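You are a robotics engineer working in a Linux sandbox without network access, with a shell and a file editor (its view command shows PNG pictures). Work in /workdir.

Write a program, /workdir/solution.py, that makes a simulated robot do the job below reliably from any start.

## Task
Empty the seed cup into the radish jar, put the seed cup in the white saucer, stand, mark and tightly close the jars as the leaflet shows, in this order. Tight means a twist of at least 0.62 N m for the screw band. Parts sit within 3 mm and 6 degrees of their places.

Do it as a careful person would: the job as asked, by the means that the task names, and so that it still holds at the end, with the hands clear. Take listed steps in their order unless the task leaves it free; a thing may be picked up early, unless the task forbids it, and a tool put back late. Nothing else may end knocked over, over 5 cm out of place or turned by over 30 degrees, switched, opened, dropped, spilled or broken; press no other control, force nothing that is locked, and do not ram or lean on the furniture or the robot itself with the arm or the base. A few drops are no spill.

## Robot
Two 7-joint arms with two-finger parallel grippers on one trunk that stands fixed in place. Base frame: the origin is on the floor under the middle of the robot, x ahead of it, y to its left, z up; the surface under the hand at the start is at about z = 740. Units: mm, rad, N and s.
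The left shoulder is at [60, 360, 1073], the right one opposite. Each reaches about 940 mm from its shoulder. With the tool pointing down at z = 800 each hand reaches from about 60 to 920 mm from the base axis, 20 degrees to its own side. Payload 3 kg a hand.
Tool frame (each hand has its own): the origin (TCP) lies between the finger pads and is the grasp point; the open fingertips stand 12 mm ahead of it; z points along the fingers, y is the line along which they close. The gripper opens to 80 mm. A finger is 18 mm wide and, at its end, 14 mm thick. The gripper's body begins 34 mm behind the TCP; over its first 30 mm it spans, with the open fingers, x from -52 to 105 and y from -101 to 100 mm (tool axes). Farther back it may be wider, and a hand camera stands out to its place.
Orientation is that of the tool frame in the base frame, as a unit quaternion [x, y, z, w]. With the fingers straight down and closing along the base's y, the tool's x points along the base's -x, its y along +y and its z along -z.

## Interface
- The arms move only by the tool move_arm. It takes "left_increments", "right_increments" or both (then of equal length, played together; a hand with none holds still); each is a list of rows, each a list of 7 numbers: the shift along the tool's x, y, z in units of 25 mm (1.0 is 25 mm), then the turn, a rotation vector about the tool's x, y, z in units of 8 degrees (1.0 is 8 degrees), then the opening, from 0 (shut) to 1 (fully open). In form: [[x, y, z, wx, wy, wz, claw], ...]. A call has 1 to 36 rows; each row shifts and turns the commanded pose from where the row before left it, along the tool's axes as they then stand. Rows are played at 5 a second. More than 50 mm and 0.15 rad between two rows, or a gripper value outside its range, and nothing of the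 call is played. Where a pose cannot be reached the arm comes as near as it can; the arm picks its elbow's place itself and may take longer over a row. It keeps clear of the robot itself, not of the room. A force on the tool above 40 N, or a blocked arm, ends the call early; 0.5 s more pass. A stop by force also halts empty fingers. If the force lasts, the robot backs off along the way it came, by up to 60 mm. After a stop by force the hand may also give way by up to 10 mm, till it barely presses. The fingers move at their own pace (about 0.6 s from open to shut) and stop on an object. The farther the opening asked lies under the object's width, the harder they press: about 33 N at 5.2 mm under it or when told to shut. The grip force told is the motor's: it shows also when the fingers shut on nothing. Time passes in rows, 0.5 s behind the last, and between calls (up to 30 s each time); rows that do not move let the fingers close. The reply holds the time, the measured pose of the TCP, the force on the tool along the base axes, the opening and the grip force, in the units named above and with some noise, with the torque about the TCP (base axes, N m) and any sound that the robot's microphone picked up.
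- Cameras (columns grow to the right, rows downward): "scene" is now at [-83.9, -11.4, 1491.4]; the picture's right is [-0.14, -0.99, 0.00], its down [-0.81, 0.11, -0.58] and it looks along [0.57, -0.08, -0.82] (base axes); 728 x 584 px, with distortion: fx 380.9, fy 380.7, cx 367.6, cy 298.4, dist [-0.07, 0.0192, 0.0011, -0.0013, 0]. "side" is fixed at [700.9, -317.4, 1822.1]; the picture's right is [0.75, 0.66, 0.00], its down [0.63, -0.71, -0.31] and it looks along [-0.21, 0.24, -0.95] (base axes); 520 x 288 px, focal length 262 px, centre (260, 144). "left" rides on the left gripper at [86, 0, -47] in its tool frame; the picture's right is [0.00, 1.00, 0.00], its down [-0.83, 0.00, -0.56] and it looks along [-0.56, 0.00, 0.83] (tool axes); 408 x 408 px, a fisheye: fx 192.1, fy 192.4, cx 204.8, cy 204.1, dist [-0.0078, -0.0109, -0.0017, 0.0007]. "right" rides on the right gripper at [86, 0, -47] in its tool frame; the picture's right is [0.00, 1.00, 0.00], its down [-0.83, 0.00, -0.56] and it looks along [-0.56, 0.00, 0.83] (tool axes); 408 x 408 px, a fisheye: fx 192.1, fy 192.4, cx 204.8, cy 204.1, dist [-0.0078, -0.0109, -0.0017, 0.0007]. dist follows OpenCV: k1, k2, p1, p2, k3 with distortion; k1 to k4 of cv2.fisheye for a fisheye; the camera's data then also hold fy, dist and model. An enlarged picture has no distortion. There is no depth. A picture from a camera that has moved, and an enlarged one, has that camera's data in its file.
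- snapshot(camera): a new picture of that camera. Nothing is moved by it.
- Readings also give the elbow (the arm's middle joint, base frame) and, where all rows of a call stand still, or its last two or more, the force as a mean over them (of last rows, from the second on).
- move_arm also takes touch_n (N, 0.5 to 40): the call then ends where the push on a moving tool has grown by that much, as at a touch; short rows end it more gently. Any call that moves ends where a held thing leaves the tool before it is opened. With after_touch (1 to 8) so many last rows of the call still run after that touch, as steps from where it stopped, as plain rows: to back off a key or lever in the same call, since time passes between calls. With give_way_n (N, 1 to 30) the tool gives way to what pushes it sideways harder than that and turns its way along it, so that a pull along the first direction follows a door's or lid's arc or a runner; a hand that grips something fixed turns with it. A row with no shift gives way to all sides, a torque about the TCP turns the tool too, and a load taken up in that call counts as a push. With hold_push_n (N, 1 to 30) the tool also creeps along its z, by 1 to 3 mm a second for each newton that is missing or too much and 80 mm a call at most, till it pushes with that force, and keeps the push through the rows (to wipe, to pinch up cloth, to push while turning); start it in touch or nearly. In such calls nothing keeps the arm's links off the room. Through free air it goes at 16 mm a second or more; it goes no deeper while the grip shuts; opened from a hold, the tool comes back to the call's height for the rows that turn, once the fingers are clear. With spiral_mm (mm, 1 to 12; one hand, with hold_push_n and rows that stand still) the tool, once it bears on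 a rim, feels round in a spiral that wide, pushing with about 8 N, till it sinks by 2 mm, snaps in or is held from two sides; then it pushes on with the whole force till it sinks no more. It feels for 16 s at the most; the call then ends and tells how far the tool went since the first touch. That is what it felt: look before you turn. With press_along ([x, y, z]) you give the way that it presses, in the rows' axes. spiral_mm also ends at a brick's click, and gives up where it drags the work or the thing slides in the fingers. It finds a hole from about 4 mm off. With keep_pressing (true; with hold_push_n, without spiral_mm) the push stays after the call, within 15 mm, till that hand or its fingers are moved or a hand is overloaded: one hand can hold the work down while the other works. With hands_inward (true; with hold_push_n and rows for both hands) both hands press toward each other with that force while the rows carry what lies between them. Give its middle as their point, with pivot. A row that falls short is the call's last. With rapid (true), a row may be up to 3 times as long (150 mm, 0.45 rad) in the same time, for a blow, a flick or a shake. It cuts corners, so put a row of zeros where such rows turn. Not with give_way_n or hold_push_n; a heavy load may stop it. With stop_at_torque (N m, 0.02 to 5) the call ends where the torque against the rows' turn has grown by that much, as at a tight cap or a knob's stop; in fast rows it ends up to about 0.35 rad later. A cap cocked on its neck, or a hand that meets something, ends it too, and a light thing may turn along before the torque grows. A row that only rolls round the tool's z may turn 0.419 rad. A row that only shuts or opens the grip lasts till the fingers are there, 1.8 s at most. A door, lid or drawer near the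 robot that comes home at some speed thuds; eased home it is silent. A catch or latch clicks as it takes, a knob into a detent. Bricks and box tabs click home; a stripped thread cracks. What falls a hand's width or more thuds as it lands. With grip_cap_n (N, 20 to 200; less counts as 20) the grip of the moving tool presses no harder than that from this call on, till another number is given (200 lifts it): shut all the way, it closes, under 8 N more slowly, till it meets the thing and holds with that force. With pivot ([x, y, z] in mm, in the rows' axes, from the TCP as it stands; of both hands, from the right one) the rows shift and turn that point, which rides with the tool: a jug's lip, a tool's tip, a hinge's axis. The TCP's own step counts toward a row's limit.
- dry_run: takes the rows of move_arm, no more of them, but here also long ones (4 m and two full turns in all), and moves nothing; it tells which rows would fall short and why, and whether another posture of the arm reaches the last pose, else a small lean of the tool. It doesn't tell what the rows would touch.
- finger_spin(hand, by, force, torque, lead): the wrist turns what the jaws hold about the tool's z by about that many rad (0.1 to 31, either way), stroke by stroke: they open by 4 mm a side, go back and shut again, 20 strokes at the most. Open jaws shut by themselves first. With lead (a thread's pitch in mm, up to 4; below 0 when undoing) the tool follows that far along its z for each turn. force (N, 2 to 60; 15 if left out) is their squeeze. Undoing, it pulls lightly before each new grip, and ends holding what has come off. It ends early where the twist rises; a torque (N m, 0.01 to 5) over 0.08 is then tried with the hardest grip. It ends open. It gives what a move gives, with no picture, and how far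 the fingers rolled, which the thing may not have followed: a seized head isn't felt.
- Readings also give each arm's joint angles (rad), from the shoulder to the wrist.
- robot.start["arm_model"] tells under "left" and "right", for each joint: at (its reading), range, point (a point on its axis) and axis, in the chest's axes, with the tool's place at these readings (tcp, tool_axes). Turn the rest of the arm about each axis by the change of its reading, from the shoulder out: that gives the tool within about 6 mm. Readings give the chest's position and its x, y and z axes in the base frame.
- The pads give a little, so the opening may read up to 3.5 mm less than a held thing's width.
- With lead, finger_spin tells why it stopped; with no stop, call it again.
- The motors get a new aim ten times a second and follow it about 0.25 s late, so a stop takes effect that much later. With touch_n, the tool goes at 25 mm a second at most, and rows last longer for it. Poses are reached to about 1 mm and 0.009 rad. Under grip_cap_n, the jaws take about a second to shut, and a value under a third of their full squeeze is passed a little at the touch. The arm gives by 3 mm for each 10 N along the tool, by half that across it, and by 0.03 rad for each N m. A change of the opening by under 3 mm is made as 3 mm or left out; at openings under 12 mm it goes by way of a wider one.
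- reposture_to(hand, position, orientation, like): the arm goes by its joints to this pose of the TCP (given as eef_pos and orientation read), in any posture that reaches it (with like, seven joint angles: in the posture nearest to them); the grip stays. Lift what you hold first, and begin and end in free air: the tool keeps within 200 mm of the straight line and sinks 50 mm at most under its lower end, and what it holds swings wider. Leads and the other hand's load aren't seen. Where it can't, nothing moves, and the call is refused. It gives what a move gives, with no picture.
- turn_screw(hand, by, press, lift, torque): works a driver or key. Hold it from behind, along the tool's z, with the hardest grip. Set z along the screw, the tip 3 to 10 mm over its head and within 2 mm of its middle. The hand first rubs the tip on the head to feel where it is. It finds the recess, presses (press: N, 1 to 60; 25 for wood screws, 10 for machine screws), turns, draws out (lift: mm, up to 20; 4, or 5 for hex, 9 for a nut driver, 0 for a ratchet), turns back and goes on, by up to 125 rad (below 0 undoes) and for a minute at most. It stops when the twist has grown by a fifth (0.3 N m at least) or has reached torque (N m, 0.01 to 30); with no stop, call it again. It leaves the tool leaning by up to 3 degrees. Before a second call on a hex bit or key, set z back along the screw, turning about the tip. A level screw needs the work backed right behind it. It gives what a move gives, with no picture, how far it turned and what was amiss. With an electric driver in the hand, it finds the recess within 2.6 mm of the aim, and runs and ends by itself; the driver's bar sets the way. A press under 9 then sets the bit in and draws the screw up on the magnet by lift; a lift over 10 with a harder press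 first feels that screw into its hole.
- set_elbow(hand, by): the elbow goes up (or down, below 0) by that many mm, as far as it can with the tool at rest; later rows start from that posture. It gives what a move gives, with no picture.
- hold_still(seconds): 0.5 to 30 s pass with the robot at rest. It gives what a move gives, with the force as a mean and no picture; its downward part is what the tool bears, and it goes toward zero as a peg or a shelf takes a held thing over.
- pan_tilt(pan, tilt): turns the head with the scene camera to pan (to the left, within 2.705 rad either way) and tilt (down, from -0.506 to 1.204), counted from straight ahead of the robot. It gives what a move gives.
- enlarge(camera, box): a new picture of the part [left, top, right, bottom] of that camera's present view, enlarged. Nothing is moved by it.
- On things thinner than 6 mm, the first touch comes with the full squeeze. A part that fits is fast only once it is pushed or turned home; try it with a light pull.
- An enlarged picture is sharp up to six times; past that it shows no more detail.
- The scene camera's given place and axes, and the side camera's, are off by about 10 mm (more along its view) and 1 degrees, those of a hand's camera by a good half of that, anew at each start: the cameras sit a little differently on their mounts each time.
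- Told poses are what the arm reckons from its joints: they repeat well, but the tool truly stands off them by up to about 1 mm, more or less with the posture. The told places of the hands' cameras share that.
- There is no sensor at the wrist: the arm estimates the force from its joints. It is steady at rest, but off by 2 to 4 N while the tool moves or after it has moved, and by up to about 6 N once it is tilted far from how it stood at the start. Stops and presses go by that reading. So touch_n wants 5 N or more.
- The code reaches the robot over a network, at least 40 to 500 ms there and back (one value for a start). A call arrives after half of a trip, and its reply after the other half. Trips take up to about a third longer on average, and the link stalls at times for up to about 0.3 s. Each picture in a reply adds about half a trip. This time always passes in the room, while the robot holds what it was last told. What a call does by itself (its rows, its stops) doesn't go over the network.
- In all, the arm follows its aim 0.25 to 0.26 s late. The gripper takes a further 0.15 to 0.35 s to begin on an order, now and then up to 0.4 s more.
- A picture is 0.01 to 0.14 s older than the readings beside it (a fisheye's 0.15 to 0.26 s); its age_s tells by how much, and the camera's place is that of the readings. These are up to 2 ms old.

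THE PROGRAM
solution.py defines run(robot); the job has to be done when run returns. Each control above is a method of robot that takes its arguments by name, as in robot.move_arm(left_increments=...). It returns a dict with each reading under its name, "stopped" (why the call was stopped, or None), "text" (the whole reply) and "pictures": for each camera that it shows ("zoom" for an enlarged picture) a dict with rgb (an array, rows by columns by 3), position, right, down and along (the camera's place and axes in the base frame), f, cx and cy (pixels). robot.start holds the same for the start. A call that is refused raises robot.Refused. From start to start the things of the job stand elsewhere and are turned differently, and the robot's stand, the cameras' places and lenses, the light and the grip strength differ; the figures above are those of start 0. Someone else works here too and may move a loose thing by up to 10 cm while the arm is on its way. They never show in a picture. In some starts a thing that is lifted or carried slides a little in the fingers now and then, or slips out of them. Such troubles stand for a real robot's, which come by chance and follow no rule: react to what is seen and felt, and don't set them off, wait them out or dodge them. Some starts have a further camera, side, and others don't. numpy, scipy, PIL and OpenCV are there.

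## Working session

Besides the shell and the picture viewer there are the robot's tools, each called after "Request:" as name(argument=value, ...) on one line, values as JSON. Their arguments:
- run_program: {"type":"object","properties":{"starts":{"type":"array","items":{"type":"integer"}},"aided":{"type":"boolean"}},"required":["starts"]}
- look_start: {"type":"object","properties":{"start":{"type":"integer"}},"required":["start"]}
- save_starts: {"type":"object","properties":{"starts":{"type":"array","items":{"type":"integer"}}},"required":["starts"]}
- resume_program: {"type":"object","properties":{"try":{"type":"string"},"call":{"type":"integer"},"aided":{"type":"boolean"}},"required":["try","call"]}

Start 0 reads:
t: 0.0
left_eef_pos: [625.6, 213.5, 1139.8]
left_orientation: [-0.001, 1.0, 0.0, -0.001]
left_contact_force: [0.0, 0.0, 0.0]
left_moment: [0.0, 0.0, 0.0]
left_finger_gap: 80.0
left_finger_force: 0.1
left_joint angles: [0.171, 0.073, 0.086, 1.799, -0.007, 1.271, 0.26]
left_elbow: [161.9, 334.8, 1382.0]
right_eef_pos: [508.3, -272.5, 1153.7]
right_orientation: [-0.001, 1.0, 0.0, 0.0]
right_contact_force: [0.0, 0.0, 0.0]
right_moment: [0.0, 0.0, 0.0]
right_finger_gap: 80.0
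right_finger_force: 0.1
right_joint angles: [0.099, -0.325, 0.082, 2.204, 0.028, 1.262, 0.169]
right_elbow: [36.0, -355.9, 1399.1]
chest position: [0.1, -0.1, 1073.0]
chest axes: [[1.0, 0.0004, 0.0], [-0.0004, 1.0, 0.0], [0.0, 0.0, 1.0]]
head pan, tilt: [-0.141, 0.958]
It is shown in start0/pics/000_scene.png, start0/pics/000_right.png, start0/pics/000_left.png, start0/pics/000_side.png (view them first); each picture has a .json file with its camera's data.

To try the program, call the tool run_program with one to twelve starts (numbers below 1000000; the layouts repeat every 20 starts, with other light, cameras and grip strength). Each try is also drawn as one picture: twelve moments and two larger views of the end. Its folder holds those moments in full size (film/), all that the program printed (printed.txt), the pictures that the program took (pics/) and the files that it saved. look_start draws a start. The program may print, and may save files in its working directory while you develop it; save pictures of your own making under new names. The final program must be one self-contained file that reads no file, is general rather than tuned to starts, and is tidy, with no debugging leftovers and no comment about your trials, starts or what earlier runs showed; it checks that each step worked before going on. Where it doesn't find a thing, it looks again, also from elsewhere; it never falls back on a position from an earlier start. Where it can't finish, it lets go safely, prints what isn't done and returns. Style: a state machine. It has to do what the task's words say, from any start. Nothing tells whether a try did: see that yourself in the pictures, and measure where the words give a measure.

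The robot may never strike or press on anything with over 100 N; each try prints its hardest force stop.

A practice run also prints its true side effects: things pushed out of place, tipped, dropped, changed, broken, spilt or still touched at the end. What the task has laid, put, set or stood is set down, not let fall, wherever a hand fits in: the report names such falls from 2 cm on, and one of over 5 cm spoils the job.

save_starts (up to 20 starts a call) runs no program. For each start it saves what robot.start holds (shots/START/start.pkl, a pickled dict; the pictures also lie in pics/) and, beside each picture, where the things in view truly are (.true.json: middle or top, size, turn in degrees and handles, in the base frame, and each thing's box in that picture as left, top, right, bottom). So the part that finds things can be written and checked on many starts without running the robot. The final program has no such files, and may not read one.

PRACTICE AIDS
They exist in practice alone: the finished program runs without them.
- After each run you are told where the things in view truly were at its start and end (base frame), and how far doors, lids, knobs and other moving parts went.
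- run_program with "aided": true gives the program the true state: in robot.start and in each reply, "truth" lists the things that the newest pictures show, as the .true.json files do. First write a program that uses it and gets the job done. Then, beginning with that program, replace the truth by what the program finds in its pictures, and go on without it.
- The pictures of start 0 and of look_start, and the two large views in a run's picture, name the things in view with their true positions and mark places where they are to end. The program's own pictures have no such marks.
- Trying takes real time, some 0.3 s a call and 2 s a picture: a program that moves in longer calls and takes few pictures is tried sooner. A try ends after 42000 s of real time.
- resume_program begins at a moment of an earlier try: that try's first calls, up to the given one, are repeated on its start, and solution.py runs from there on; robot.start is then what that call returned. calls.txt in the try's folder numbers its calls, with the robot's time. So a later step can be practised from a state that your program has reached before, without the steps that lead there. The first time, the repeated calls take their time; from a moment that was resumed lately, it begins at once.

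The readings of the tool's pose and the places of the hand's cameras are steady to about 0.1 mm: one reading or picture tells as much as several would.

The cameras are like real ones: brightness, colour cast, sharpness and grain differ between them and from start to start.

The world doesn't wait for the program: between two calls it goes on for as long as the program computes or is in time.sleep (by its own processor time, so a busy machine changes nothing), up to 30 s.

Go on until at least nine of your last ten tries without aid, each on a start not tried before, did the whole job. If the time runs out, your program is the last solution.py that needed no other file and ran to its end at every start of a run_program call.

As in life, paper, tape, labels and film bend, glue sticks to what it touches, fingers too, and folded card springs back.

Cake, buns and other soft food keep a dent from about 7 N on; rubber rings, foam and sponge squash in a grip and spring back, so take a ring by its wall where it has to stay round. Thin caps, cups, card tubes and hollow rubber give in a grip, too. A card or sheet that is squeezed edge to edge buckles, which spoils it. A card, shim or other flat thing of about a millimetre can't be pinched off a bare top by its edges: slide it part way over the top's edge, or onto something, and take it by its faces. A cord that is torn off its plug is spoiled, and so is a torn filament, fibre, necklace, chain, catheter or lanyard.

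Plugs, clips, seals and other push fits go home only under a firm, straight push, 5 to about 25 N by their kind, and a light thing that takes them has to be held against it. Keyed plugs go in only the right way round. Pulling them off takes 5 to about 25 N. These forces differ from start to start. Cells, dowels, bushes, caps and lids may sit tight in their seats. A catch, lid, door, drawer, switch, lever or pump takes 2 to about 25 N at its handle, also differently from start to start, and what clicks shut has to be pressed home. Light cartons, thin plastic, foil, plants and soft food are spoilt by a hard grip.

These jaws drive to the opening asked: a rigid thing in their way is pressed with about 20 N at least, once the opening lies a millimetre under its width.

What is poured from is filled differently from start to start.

```bash
cd /workdir; ls -laR . | head -60; for f in start0/pics/*.json; do echo $f; cat $f; echo; done
```

```text
.:
total 16
drwxr-xr-x  4 agent agent 4096 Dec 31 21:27 .
drwxr-xr-x 22 root  root  4096 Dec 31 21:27 ..
drwxr-xr-x  2 agent agent 4096 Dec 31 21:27 pics
drwxr-xr-x  3 agent agent 4096 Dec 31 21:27 start0

./pics:
total 8
drwxr-xr-x 2 agent agent 4096 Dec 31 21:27 .
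drwxr-xr-x 4 agent agent 4096 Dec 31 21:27 ..

./start0:
total 12
drwxr-xr-x 3 agent agent 4096 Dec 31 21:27 .
drwxr-xr-x 4 agent agent 4096 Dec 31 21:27 ..
drwxr-xr-x 2 agent agent 4096 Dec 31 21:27 pics

./start0/pics:
total 1356
drwxr-xr-x 2 agent agent   4096 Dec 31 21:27 .
drwxr-xr-x 3 agent agent   4096 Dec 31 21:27 ..
-rw-r--r-- 1 agent agent    266 Jan  1  1970 000_left.json
-rw-r--r-- 1 agent agent 244222 Jan  1  1970 000_left.png
-rw-r--r-- 1 agent agent    273 Jan  1  1970 000_right.json
-rw-r--r-- 1 agent agent 214476 Jan  1  1970 000_right.png
-rw-r--r-- 1 agent agent    274 Jan  1  1970 000_scene.json
-rw-r--r-- 1 agent agent 619013 Jan  1  1970 000_scene.png
-rw-r--r-- 1 agent agent    195 Jan  1  1970 000_side.json
-rw-r--r-- 1 agent agent 275869 Jan  1  1970 000_side.png
start0/pics/000_left.json
{"position": [540.8, 213.2, 1186.8], "right": [-0.003, 1.0, -0.0], "down": [0.827, 0.0025, 0.5621], "along": [0.5621, 0.0017, -0.827], "f": 192.1, "cx": 204.8, "cy": 204.1, "fy": 192.4, "dist": [-0.0078, -0.0109, -0.0017, 0.0007], "model": "fisheye", "age_s": 0.214}
start0/pics/000_right.json
{"position": [423.1, -272.5, 1200.8], "right": [-0.0027, 1.0, -0.0008], "down": [0.8263, 0.0026, 0.5632], "along": [0.5632, 0.0009, -0.8263], "f": 192.1, "cx": 204.8, "cy": 204.1, "fy": 192.4, "dist": [-0.0078, -0.0109, -0.0017, 0.0007], "model": "fisheye", "age_s": 0.169}
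start0/pics/000_scene.json
{"position": [-83.9, -11.4, 1491.4], "right": [-0.1404, -0.9901, 0.0], "down": [-0.8098, 0.1148, -0.5754], "along": [0.5697, -0.0808, -0.8179], "f": 380.9, "cx": 367.6, "cy": 298.4, "fy": 380.7, "dist": [-0.07, 0.0192, 0.0011, -0.0013, 0], "model": "radial", "age_s": 0.023}
start0/pics/000_side.json
{"position": [700.9, -317.4, 1822.1], "right": [0.7527, 0.6583, 0.0], "down": [0.6253, -0.715, -0.3126], "along": [-0.2058, 0.2353, -0.9499], "f": 262.2, "cx": 260.0, "cy": 144.0, "age_s": 0.063}
```

View /workdir/start0/pics/000_scene.png

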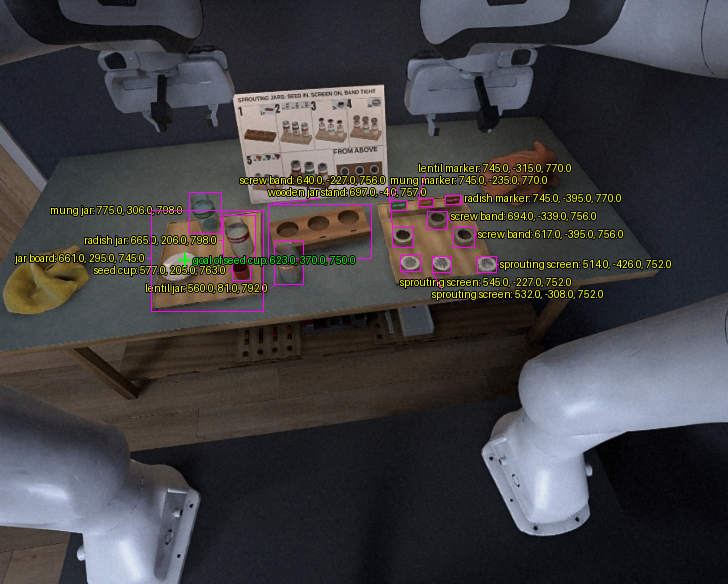

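View /workdir/start0/pics/000_right.png

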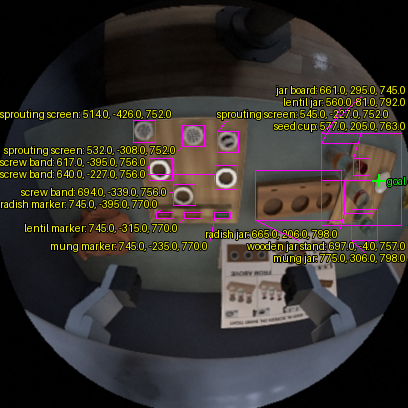

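View /workdir/start0/pics/000_left.png

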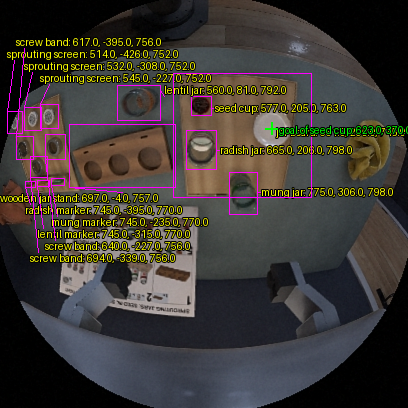

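View /workdir/start0/pics/000_side.png

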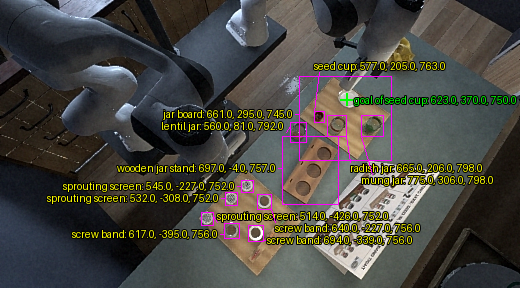

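Request:
save_starts(starts=[0,1,2,3,4,5,6,7,8,9,10,11,12,13,14,15,16,17,18,19])

```text
shots/0: start.pkl, pics/000_scene.true.json, pics/000_right.true.json, pics/000_left.true.json, pics/000_side.true.json
shots/1: start.pkl, pics/000_scene.true.json, pics/000_right.true.json, pics/000_left.true.json, pics/000_side.true.json
shots/2: start.pkl, pics/000_scene.true.json, pics/000_right.true.json, pics/000_left.true.json, pics/000_side.true.json
shots/3: start.pkl, pics/000_scene.true.json, pics/000_right.true.json, pics/000_left.true.json, pics/000_side.true.json
shots/4: start.pkl, pics/000_scene.true.json, pics/000_right.true.json, pics/000_left.true.json, pics/000_side.true.json
shots/5: start.pkl, pics/000_scene.true.json, pics/000_right.true.json, pics/000_left.true.json, pics/000_side.true.json
shots/6: start.pkl, pics/000_scene.true.json, pics/000_right.true.json, pics/000_left.true.json, pics/000_side.true.json
shots/7: start.pkl, pics/000_scene.true.json, pics/000_right.true.json, pics/000_left.true.json, pics/000_side.true.json
shots/8: start.pkl, pics/000_scene.true.json, pics/000_right.true.json, pics/000_left.true.json, pics/000_side.true.json
shots/9: start.pkl, pics/000_scene.true.json, pics/000_right.true.json, pics/000_left.true.json, pics/000_side.true.json
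shots/10: start.pkl, pics/000_scene.true.json, pics/000_right.true.json, pics/000_left.true.json, pics/000_side.true.json
shots/11: start.pkl, pics/000_scene.true.json, pics/000_right.true.json, pics/000_left.true.json, pics/000_side.true.json
shots/12: start.pkl, pics/000_scene.true.json, pics/000_right.true.json, pics/000_left.true.json, pics/000_side.true.json
shots/13: start.pkl, pics/000_scene.true.json, pics/000_right.true.json, pics/000_left.true.json, pics/000_side.true.json
shots/14: start.pkl, pics/000_scene.true.json, pics/000_right.true.json, pics/000_left.true.json, pics/000_side.true.json
shots/15: start.pkl, pics/000_scene.true.json, pics/000_right.true.json, pics/000_left.true.json, pics/000_side.true.json
shots/16: start.pkl, pics/000_scene.true.json, pics/000_right.true.json, pics/000_left.true.json, pics/000_side.true.json
shots/17: start.pkl, pics/000_scene.true.json, pics/000_right.true.json, pics/000_left.true.json, pics/000_side.true.json
shots/18: start.pkl, pics/000_scene.true.json, pics/000_right.true.json, pics/000_left.true.json, pics/000_side.true.json
shots/19: start.pkl, pics/000_scene.true.json, pics/000_right.true.json, pics/000_left.true.json, pics/000_side.true.json
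```

```bash
cd /workdir; nproc; free -g; python3 -c "import cv2, scipy, numpy, PIL, sys; print(sys.version, cv2.__version__, scipy.__version__, numpy.__version__, PIL.__version__)"; pip list 2>/dev/null | head -50
```

```text
2
               total        used        free      shared  buff/cache   available
Mem:               3           0           3           0           0           3
Swap:              0           0           0
3.13.15 (main, Aug  5 2026, 12:25:43) [GCC 15.3.0] 4.12.0 1.16.1 2.3.5 12.3.0
```

```bash
cd /workdir; ls shots/0 shots/0/pics; cat shots/0/pics/000_scene.true.json; echo; python3 -c "
import pickle
d=pickle.load(open('shots/0/start.pkl','rb'))
for k,v in d.items():
    if k=='pictures':
        for c,p in v.items(): print(c,{kk:(vv.shape if kk=='rgb' else vv) for kk,vv in p.items()})
    else: print(k,repr(v))
"
```

```text
shots/0:
pics
start.pkl

shots/0/pics:
000_left.json
000_left.png
000_left.true.json
000_right.json
000_right.png
000_right.true.json
000_scene.json
000_scene.png
000_scene.true.json
000_side.json
000_side.png
000_side.true.json
{"time_s": 0.0, "things": [{"name": "seed cup", "centre": [577.0, 205.0, 763.0], "size": [40.0, 39.0, 34.0], "yaw": -165.0, "tilt": 0, "foot_top_z": [746.0, 780.0], "box": [232, 261, 250, 280]}, {"name": "radish jar", "centre": [665.0, 206.0, 798.0], "size": [58.0, 58.0, 105.0], "yaw": -93.0, "tilt": 0, "foot_top_z": [746.0, 851.0], "box": [223, 215, 255, 257]}, {"name": "cup saucer", "top": [623.0, 370.0, 750.0], "size": [57.0, 57.0], "yaw": 101.0}, {"name": "wooden jar stand", "centre": [697.0, -4.0, 757.0], "size": [264.0, 112.0, 34.0], "yaw": -82.0, "tilt": 0, "foot_top_z": [740.0, 774.0], "box": [268, 204, 371, 258]}, {"name": "radish marker", "centre": [745.0, -395.0, 770.0], "size": [44.0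, 4.0, 48.0], "yaw": -90.0, "tilt": 0, "foot_top_z": [746.0, 794.0], "box": [445, 195, 460, 204]}, {"name": "sprouting screen", "centre": [545.0, -227.0, 752.0], "size": [49.0, 49.0, 13.0], "yaw": -90.0, "tilt": 0, "foot_top_z": [746.0, 759.0], "box": [400, 255, 420, 271]}, {"name": "mung jar", "centre": [775.0, 306.0, 798.0], "size": [58.0, 58.0, 105.0], "yaw": -93.0, "tilt": 0, "foot_top_z": [746.0, 851.0], "box": [189, 192, 221, 233]}, {"name": "mung marker", "centre": [745.0, -235.0, 770.0], "size": [44.0, 4.0, 48.0], "yaw": -90.0, "tilt": 0, "foot_top_z": [746.0, 794.0], "box": [390, 200, 406, 210]}, {"name": "sprouting screen", "centre": [532.0, -308.0, 752.0], "size": [49.0, 49.0, 13.0], "yaw": -18.0, "tilt": 0, "foot_top_z": [746.0, 759.0], "box": [432, 256, 451, 272]}, {"name": "lentil jar", "centre": [560.0, 81.0, 792.0], "size": [58.0, 58.0, 105.0], "yaw": 84.0, "tilt": 0, "foot_top_z": [740.0, 845.0], "box": [274, 241, 303, 284]}, {"name": "lentil marker", "centre": [745.0, -315.0, 770.0], "size": [44.0, 4.0, 48.0], "yaw": -90.0, "tilt": 0, "foot_top_z": [746.0, 794.0], "box": [418, 198, 433, 206]}, {"name": "sprouting screen", "centre": [514.0, -426.0, 752.0], "size": [49.0, 49.0, 13.0], "yaw": -171.0, "tilt": 0, "foot_top_z": [746.0, 759.0], "box": [477, 256, 496, 272]}, {"name": "screw band", "centre": [640.0, -227.0, 756.0], "size": [56.0, 56.0, 20.0], "yaw": 90.0, "tilt": 0, "foot_top_z": [746.0, 766.0], "box": [392, 227, 413, 247]}, {"name": "screw band", "centre": [694.0, -339.0, 756.0], "size": [56.0, 56.0, 20.0], "yaw": 178.0, "tilt": 0, "foot_top_z": [746.0, 766.0], "box": [427, 211, 447, 229]}, {"name": "screw band", "centre": [617.0, -395.0, 756.0], "size": [56.0, 56.0, 20.0], "yaw": 173.0, "tilt": 0, "foot_top_z": [746.0, 766.0], "box": [453, 227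, 474, 247]}, {"name": "jar board", "centre": [661.0, 295.0, 745.0], "size": [270.0, 310.0, 10.0], "yaw": -88.0, "tilt": 0, "foot_top_z": [740.0, 750.0], "box": [151, 210, 263, 311]}]}
stopped None
text 't: 0.0\nleft_eef_pos: [625.6, 213.5, 1139.8]\nleft_orientation: [-0.001, 1.0, 0.0, -0.001]\nleft_contact_force: [0.0, 0.0, 0.0]\nleft_moment: [0.0, 0.0, 0.0]\nleft_finger_gap: 80.0\nleft_finger_force: 0.1\nleft_joint angles: [0.171, 0.073, 0.086, 1.799, -0.007, 1.271, 0.26]\nleft_elbow: [161.9, 334.8, 1382.0]\nright_eef_pos: [508.3, -272.5, 1153.7]\nright_orientation: [-0.001, 1.0, 0.0, 0.0]\nright_contact_force: [0.0, 0.0, 0.0]\nright_moment: [0.0, 0.0, 0.0]\nright_finger_gap: 80.0\nright_finger_force: 0.1\nright_joint angles: [0.099, -0.325, 0.082, 2.204, 0.028, 1.262, 0.169]\nright_elbow: [36.0, -355.9, 1399.1]\nchest position: [0.1, -0.1, 1073.0]\nchest axes: [[1.0, 0.0004, 0.0], [-0.0004, 1.0, 0.0], [0.0, 0.0, 1.0]]\nhead pan, tilt: [-0.141, 0.958]'
t 0.0
left_eef_pos [625.6, 213.5, 1139.8]
left_orientation [-0.001, 1.0, 0.0, -0.001]
left_contact_force [0.0, 0.0, 0.0]
left_moment [0.0, 0.0, 0.0]
left_finger_gap 80.0
left_finger_force 0.1
left_joint angles [0.171, 0.073, 0.086, 1.799, -0.007, 1.271, 0.26]
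left_elbow [161.9, 334.8, 1382.0]
right_eef_pos [508.3, -272.5, 1153.7]
right_orientation [-0.001, 1.0, 0.0, 0.0]
right_contact_force [0.0, 0.0, 0.0]
right_moment [0.0, 0.0, 0.0]
right_finger_gap 80.0
right_finger_force 0.1
right_joint angles [0.099, -0.325, 0.082, 2.204, 0.028, 1.262, 0.169]
right_elbow [36.0, -355.9, 1399.1]
chest position [0.1, -0.1, 1073.0]
chest axes [[1.0, 0.0004, 0.0], [-0.0004, 1.0, 0.0], [0.0, 0.0, 1.0]]
head pan, tilt [-0.141, 0.958]
scene {'position': array([ -83.9,  -11.4, 1491.4]), 'right': array([-0.1404, -0.9901,  0.    ]), 'down': array([-0.8098,  0.1148, -0.5754]), 'along': array([ 0.5697, -0.0808, -0.8179]), 'f': 380.9, 'cx': 367.6, 'cy': 298.4, 'fy': 380.7, 'dist': array([-0.07  ,  0.0192,  0.0011, -0.0013,  0.    ]), 'model': 'radial', 'age_s': 0.023, 'rgb': (584, 728, 3)}
right {'position': array([ 423.1, -272.5, 1200.8]), 'right': array([-2.7e-03,  1.0e+00, -8.0e-04]), 'down': array([0.8263, 0.0026, 0.5632]), 'along': array([ 0.5632,  0.0009, -0.8263]), 'f': 192.1, 'cx': 204.8, 'cy': 204.1, 'fy': 192.4, 'dist': array([-0.0078, -0.0109, -0.0017,  0.0007]), 'model': 'fisheye', 'age_s': 0.169, 'rgb': (408, 408, 3)}
left {'position': array([ 540.8,  213.2, 1186.8]), 'right': array([-0.003,  1.   , -0.   ]), 'down': array([0.827 , 0.0025, 0.5621]), 'along': array([ 0.5621,  0.0017, -0.827 ]), 'f': 192.1, 'cx': 204.8, 'cy': 204.1, 'fy': 192.4, 'dist': array([-0.0078, -0.0109, -0.0017,  0.0007]), 'model': 'fisheye', 'age_s': 0.214, 'rgb': (408, 408, 3)}
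side {'position': array([ 700.9, -317.4, 1822.1]), 'right': array([0.7527, 0.6583, 0.    ]), 'down': array([ 0.6253, -0.715 , -0.3126]), 'along': array([-0.2058,  0.2353, -0.9499]), 'f': 262.2, 'cx': 260.0, 'cy': 144.0, 'age_s': 0.063, 'rgb': (288, 520, 3)}
arm_model {'left': {'at': [0.17104, 0.07383, 0.0857, 1.79874, -0.00698, 1.27025, 0.25988], 'range': [[-2.86234, 2.86234], [-1.72788, 1.72788], [-2.86234, 2.86234], [0.10472, 3.03687], [-2.86234, 2.86234], [-0.57596, 3.12414], [-3.64774, 2.07694]], 'point': [[60.0, 360.0, 0.0], [60.0, 360.0, 0.0], [83.0, 356.0, 315.1], [162.6, 335.1, 309.1], [540.9, 235.6, 273.8], [540.9, 235.6, 273.8], [625.8, 213.2, 166.7]], 'axis': [[0.0, 0.0, -1.0], [0.1702, 0.9854, 0.0], [-0.0727, 0.0126, -0.9973], [0.2538, 0.9672, -0.0063], [-0.9231, 0.2442, 0.2971], [0.2558, 0.9667, 0.0003], [0.0009, -0.0006, 1.0]], 'slides': [False, False, False, False, False, False, False], 'tcp': [625.8, 213.2, 66.7], 'tool_axes': [[-1.0, -0.0012, 0.0009], [-0.0012, 1.0, 0.0006], [-0.0009, 0.0006, -1.0]]}, 'right': {'at': [0.10001, -0.3255, 0.08238, 2.20348, 0.02723, 1.26205, 0.16912], 'range': [[-2.86234, 2.86234], [-1.72788, 1.72788], [-2.86234, 2.86234], [0.10472, 3.03687], [-2.86234, 2.86234], [-0.57596, 3.12414], [-3.64774, 2.07694]], 'point': [[60.0, -360.0, 0.0], [60.0, -360.0, 0.0], [-40.5, -370.1, 299.4], [36.3, -355.6, 325.7], [421.2, -287.3, 287.8], [421.2, -287.3, 287.8], [508.0, -272.5, 180.8]], 'axis': [[0.0, 0.0, 1.0], [-0.0998, 0.995, 0.0], [-0.3182, -0.0319, 0.9475], [-0.177, 0.9839, -0.0263], [0.9392, 0.1609, -0.3033], [-0.1689, 0.9856, -0.0003], [0.0006, -0.0002, -1.0]], 'slides': [False, False, False, False, False, False, False], 'tcp': [508.1, -272.5, 80.8], 'tool_axes': [[-1.0, -0.0006, -0.0006], [-0.0006, 1.0, -0.0002], [0.0006, -0.0002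, -1.0]]}}
```

```bash
cd /workdir; cat > solution.py <<'EOF'
import numpy as np, cv2
def run(robot):
    s = robot.start
    r = robot.enlarge(camera="scene", box=[225, 75, 400, 215])
    print(r["text"])
    print({k: (v.shape if k=='rgb' else v) for k, v in r["pictures"]["zoom"].items()})
    r = robot.enlarge(camera="scene", box=[140, 180, 320, 320])
    r = robot.enlarge(camera="scene", box=[250, 170, 400, 290])
    r = robot.enlarge(camera="scene", box=[370, 180, 510, 290])
    r = robot.enlarge(camera="left", box=[110, 70, 310, 230])
    print({k: (v.shape if k=='rgb' else v) for k, v in r["pictures"]["zoom"].items()})
    r = robot.enlarge(camera="right", box=[120, 100, 260, 240])
    print(r.keys())
EOF
```

```text
(no output)
```

Request:
run_program(starts=[0])

```text
start 0: the program ran to its end; ended at 2 s after 6 calls; force stops 0; side effects: none; picture: runs/002_start0/film.png
truly, at the start (base frame, mm): seed cup middle [577.0, 205.0, 763.0], turned -165.0 degrees; radish jar middle [665.0, 206.0, 798.0], turned -93.0 degrees; cup saucer top [623.0, 370.0, 750.0], turned 101.0 degrees; wooden jar stand middle [697.0, -4.0, 757.0], turned -82.0 degrees; radish marker middle [745.0, -395.0, 770.0], turned -90.0 degrees; sprouting screen middle [545.0, -227.0, 752.0], turned -90.0 degrees; mung jar middle [775.0, 306.0, 798.0], turned -93.0 degrees; mung marker middle [745.0, -235.0, 770.0], turned -90.0 degrees; sprouting screen middle [532.0, -308.0, 752.0], turned -18.0 degrees; lentil jar middle [560.0, 81.0, 792.0], turned 84.0 degrees; lentil marker middle [745.0, -315.0, 770.0], turned -90.0 degrees; sprouting screen middle [514.0, -426.0, 752.0], turned -171.0 degrees; screw band middle [640.0, -227.0, 756.0], turned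 90.0 degrees; screw band middle [694.0, -339.0, 756.0], turned 178.0 degrees; screw band middle [617.0, -395.0, 756.0], turned 173.0 degrees; jar board middle [661.0, 295.0, 745.0], turned -88.0 degrees
truly, at the end (base frame, mm): seed cup middle [577.0, 205.0, 763.0], turned -165.0 degrees; radish jar middle [665.0, 206.0, 798.0], turned -93.0 degrees; cup saucer top [623.0, 370.0, 750.0], turned 101.0 degrees; wooden jar stand middle [697.0, -4.0, 757.0], turned -82.0 degrees; radish marker middle [745.0, -395.0, 770.0], turned -90.0 degrees; sprouting screen middle [545.0, -227.0, 752.0], turned -90.0 degrees; mung jar middle [775.0, 306.0, 798.0], turned -93.0 degrees; mung marker middle [745.0, -235.0, 770.0], turned -90.0 degrees; sprouting screen middle [532.0, -308.0, 752.0], turned -18.0 degrees; lentil jar middle [560.0, 81.0, 792.0], turned 84.0 degrees; lentil marker middle [745.0, -315.0, 770.0], turned -90.0 degrees; sprouting screen middle [514.0, -426.0, 752.0], turned -171.0 degrees; screw band middle [640.0, -227.0, 756.0], turned 90.0 degrees; screw band middle [694.0, -339.0, 756.0], turned 178.0 degrees; screw band middle [617.0, -395.0, 756.0], turned 173.0 degrees; jar board middle [661.0, 295.0, 745.0], turned -88.0 degrees
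3.95 times; it has an f, cx and cy of its own
{'position': array([ -83.9,  -11.4, 1491.4]), 'right': array([-0.1408, -0.99  ,  0.    ]), 'down': array([-0.8097,  0.1152, -0.5754]), 'along': array([ 0.5697, -0.081 , -0.8179]), 'f': 1504.4, 'cx': 588.2, 'cy': 912.1, 'age_s': 0.04, 'rgb': (581, 728, 3)}
{'position': array([ 540.9,  212.8, 1186.9]), 'right': array([-0.003,  1.   , -0.   ]), 'down': array([0.827 , 0.0025, 0.5621]), 'along': array([ 0.5621,  0.0016, -0.827 ]), 'f': 280.6, 'cx': 189.9, 'cy': 321.2, 'age_s': 0.19, 'rgb': (408, 408, 3)}
dict_keys(['stopped', 'text', '2.45 times; it has an f, cx and cy of its own', 'pictures'])
```

```bash
cd /workdir; ls -R runs | head -50; cat runs/002_start0/calls.txt
```

```text
runs:
002_start0

runs/002_start0:
calls.txt
film
film.png
pics
printed.txt
solution.py

runs/002_start0/film:
00_0s.png
01_0s.png
02_0s.png
03_0s.png
04_0s.png
05_0s.png
06_2s.png
07_2s.png
08_2s.png
09_2s.png
10_2s.png
11_2s.png

runs/002_start0/pics:
000_left.json
000_left.png
000_right.json
000_right.png
000_scene.json
000_scene.png
000_side.json
000_side.png
001_zoom.json
001_zoom.png
002_zoom.json
002_zoom.png
003_zoom.json
003_zoom.png
004_zoom.json
004_zoom.png
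005_zoom.json
005_zoom.png
006_zoom.json
006_zoom.png
1 0.1 s enlarge
2 0.7 s enlarge
3 1.0 s enlarge
4 1.4 s enlarge
5 1.8 s enlarge
6 2.1 s enlarge
```

View /workdir/runs/002_start0/pics/001_zoom.png

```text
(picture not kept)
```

View /workdir/runs/002_start0/pics/002_zoom.png

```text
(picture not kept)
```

View /workdir/runs/002_start0/pics/003_zoom.png

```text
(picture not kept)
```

View /workdir/runs/002_start0/pics/004_zoom.png

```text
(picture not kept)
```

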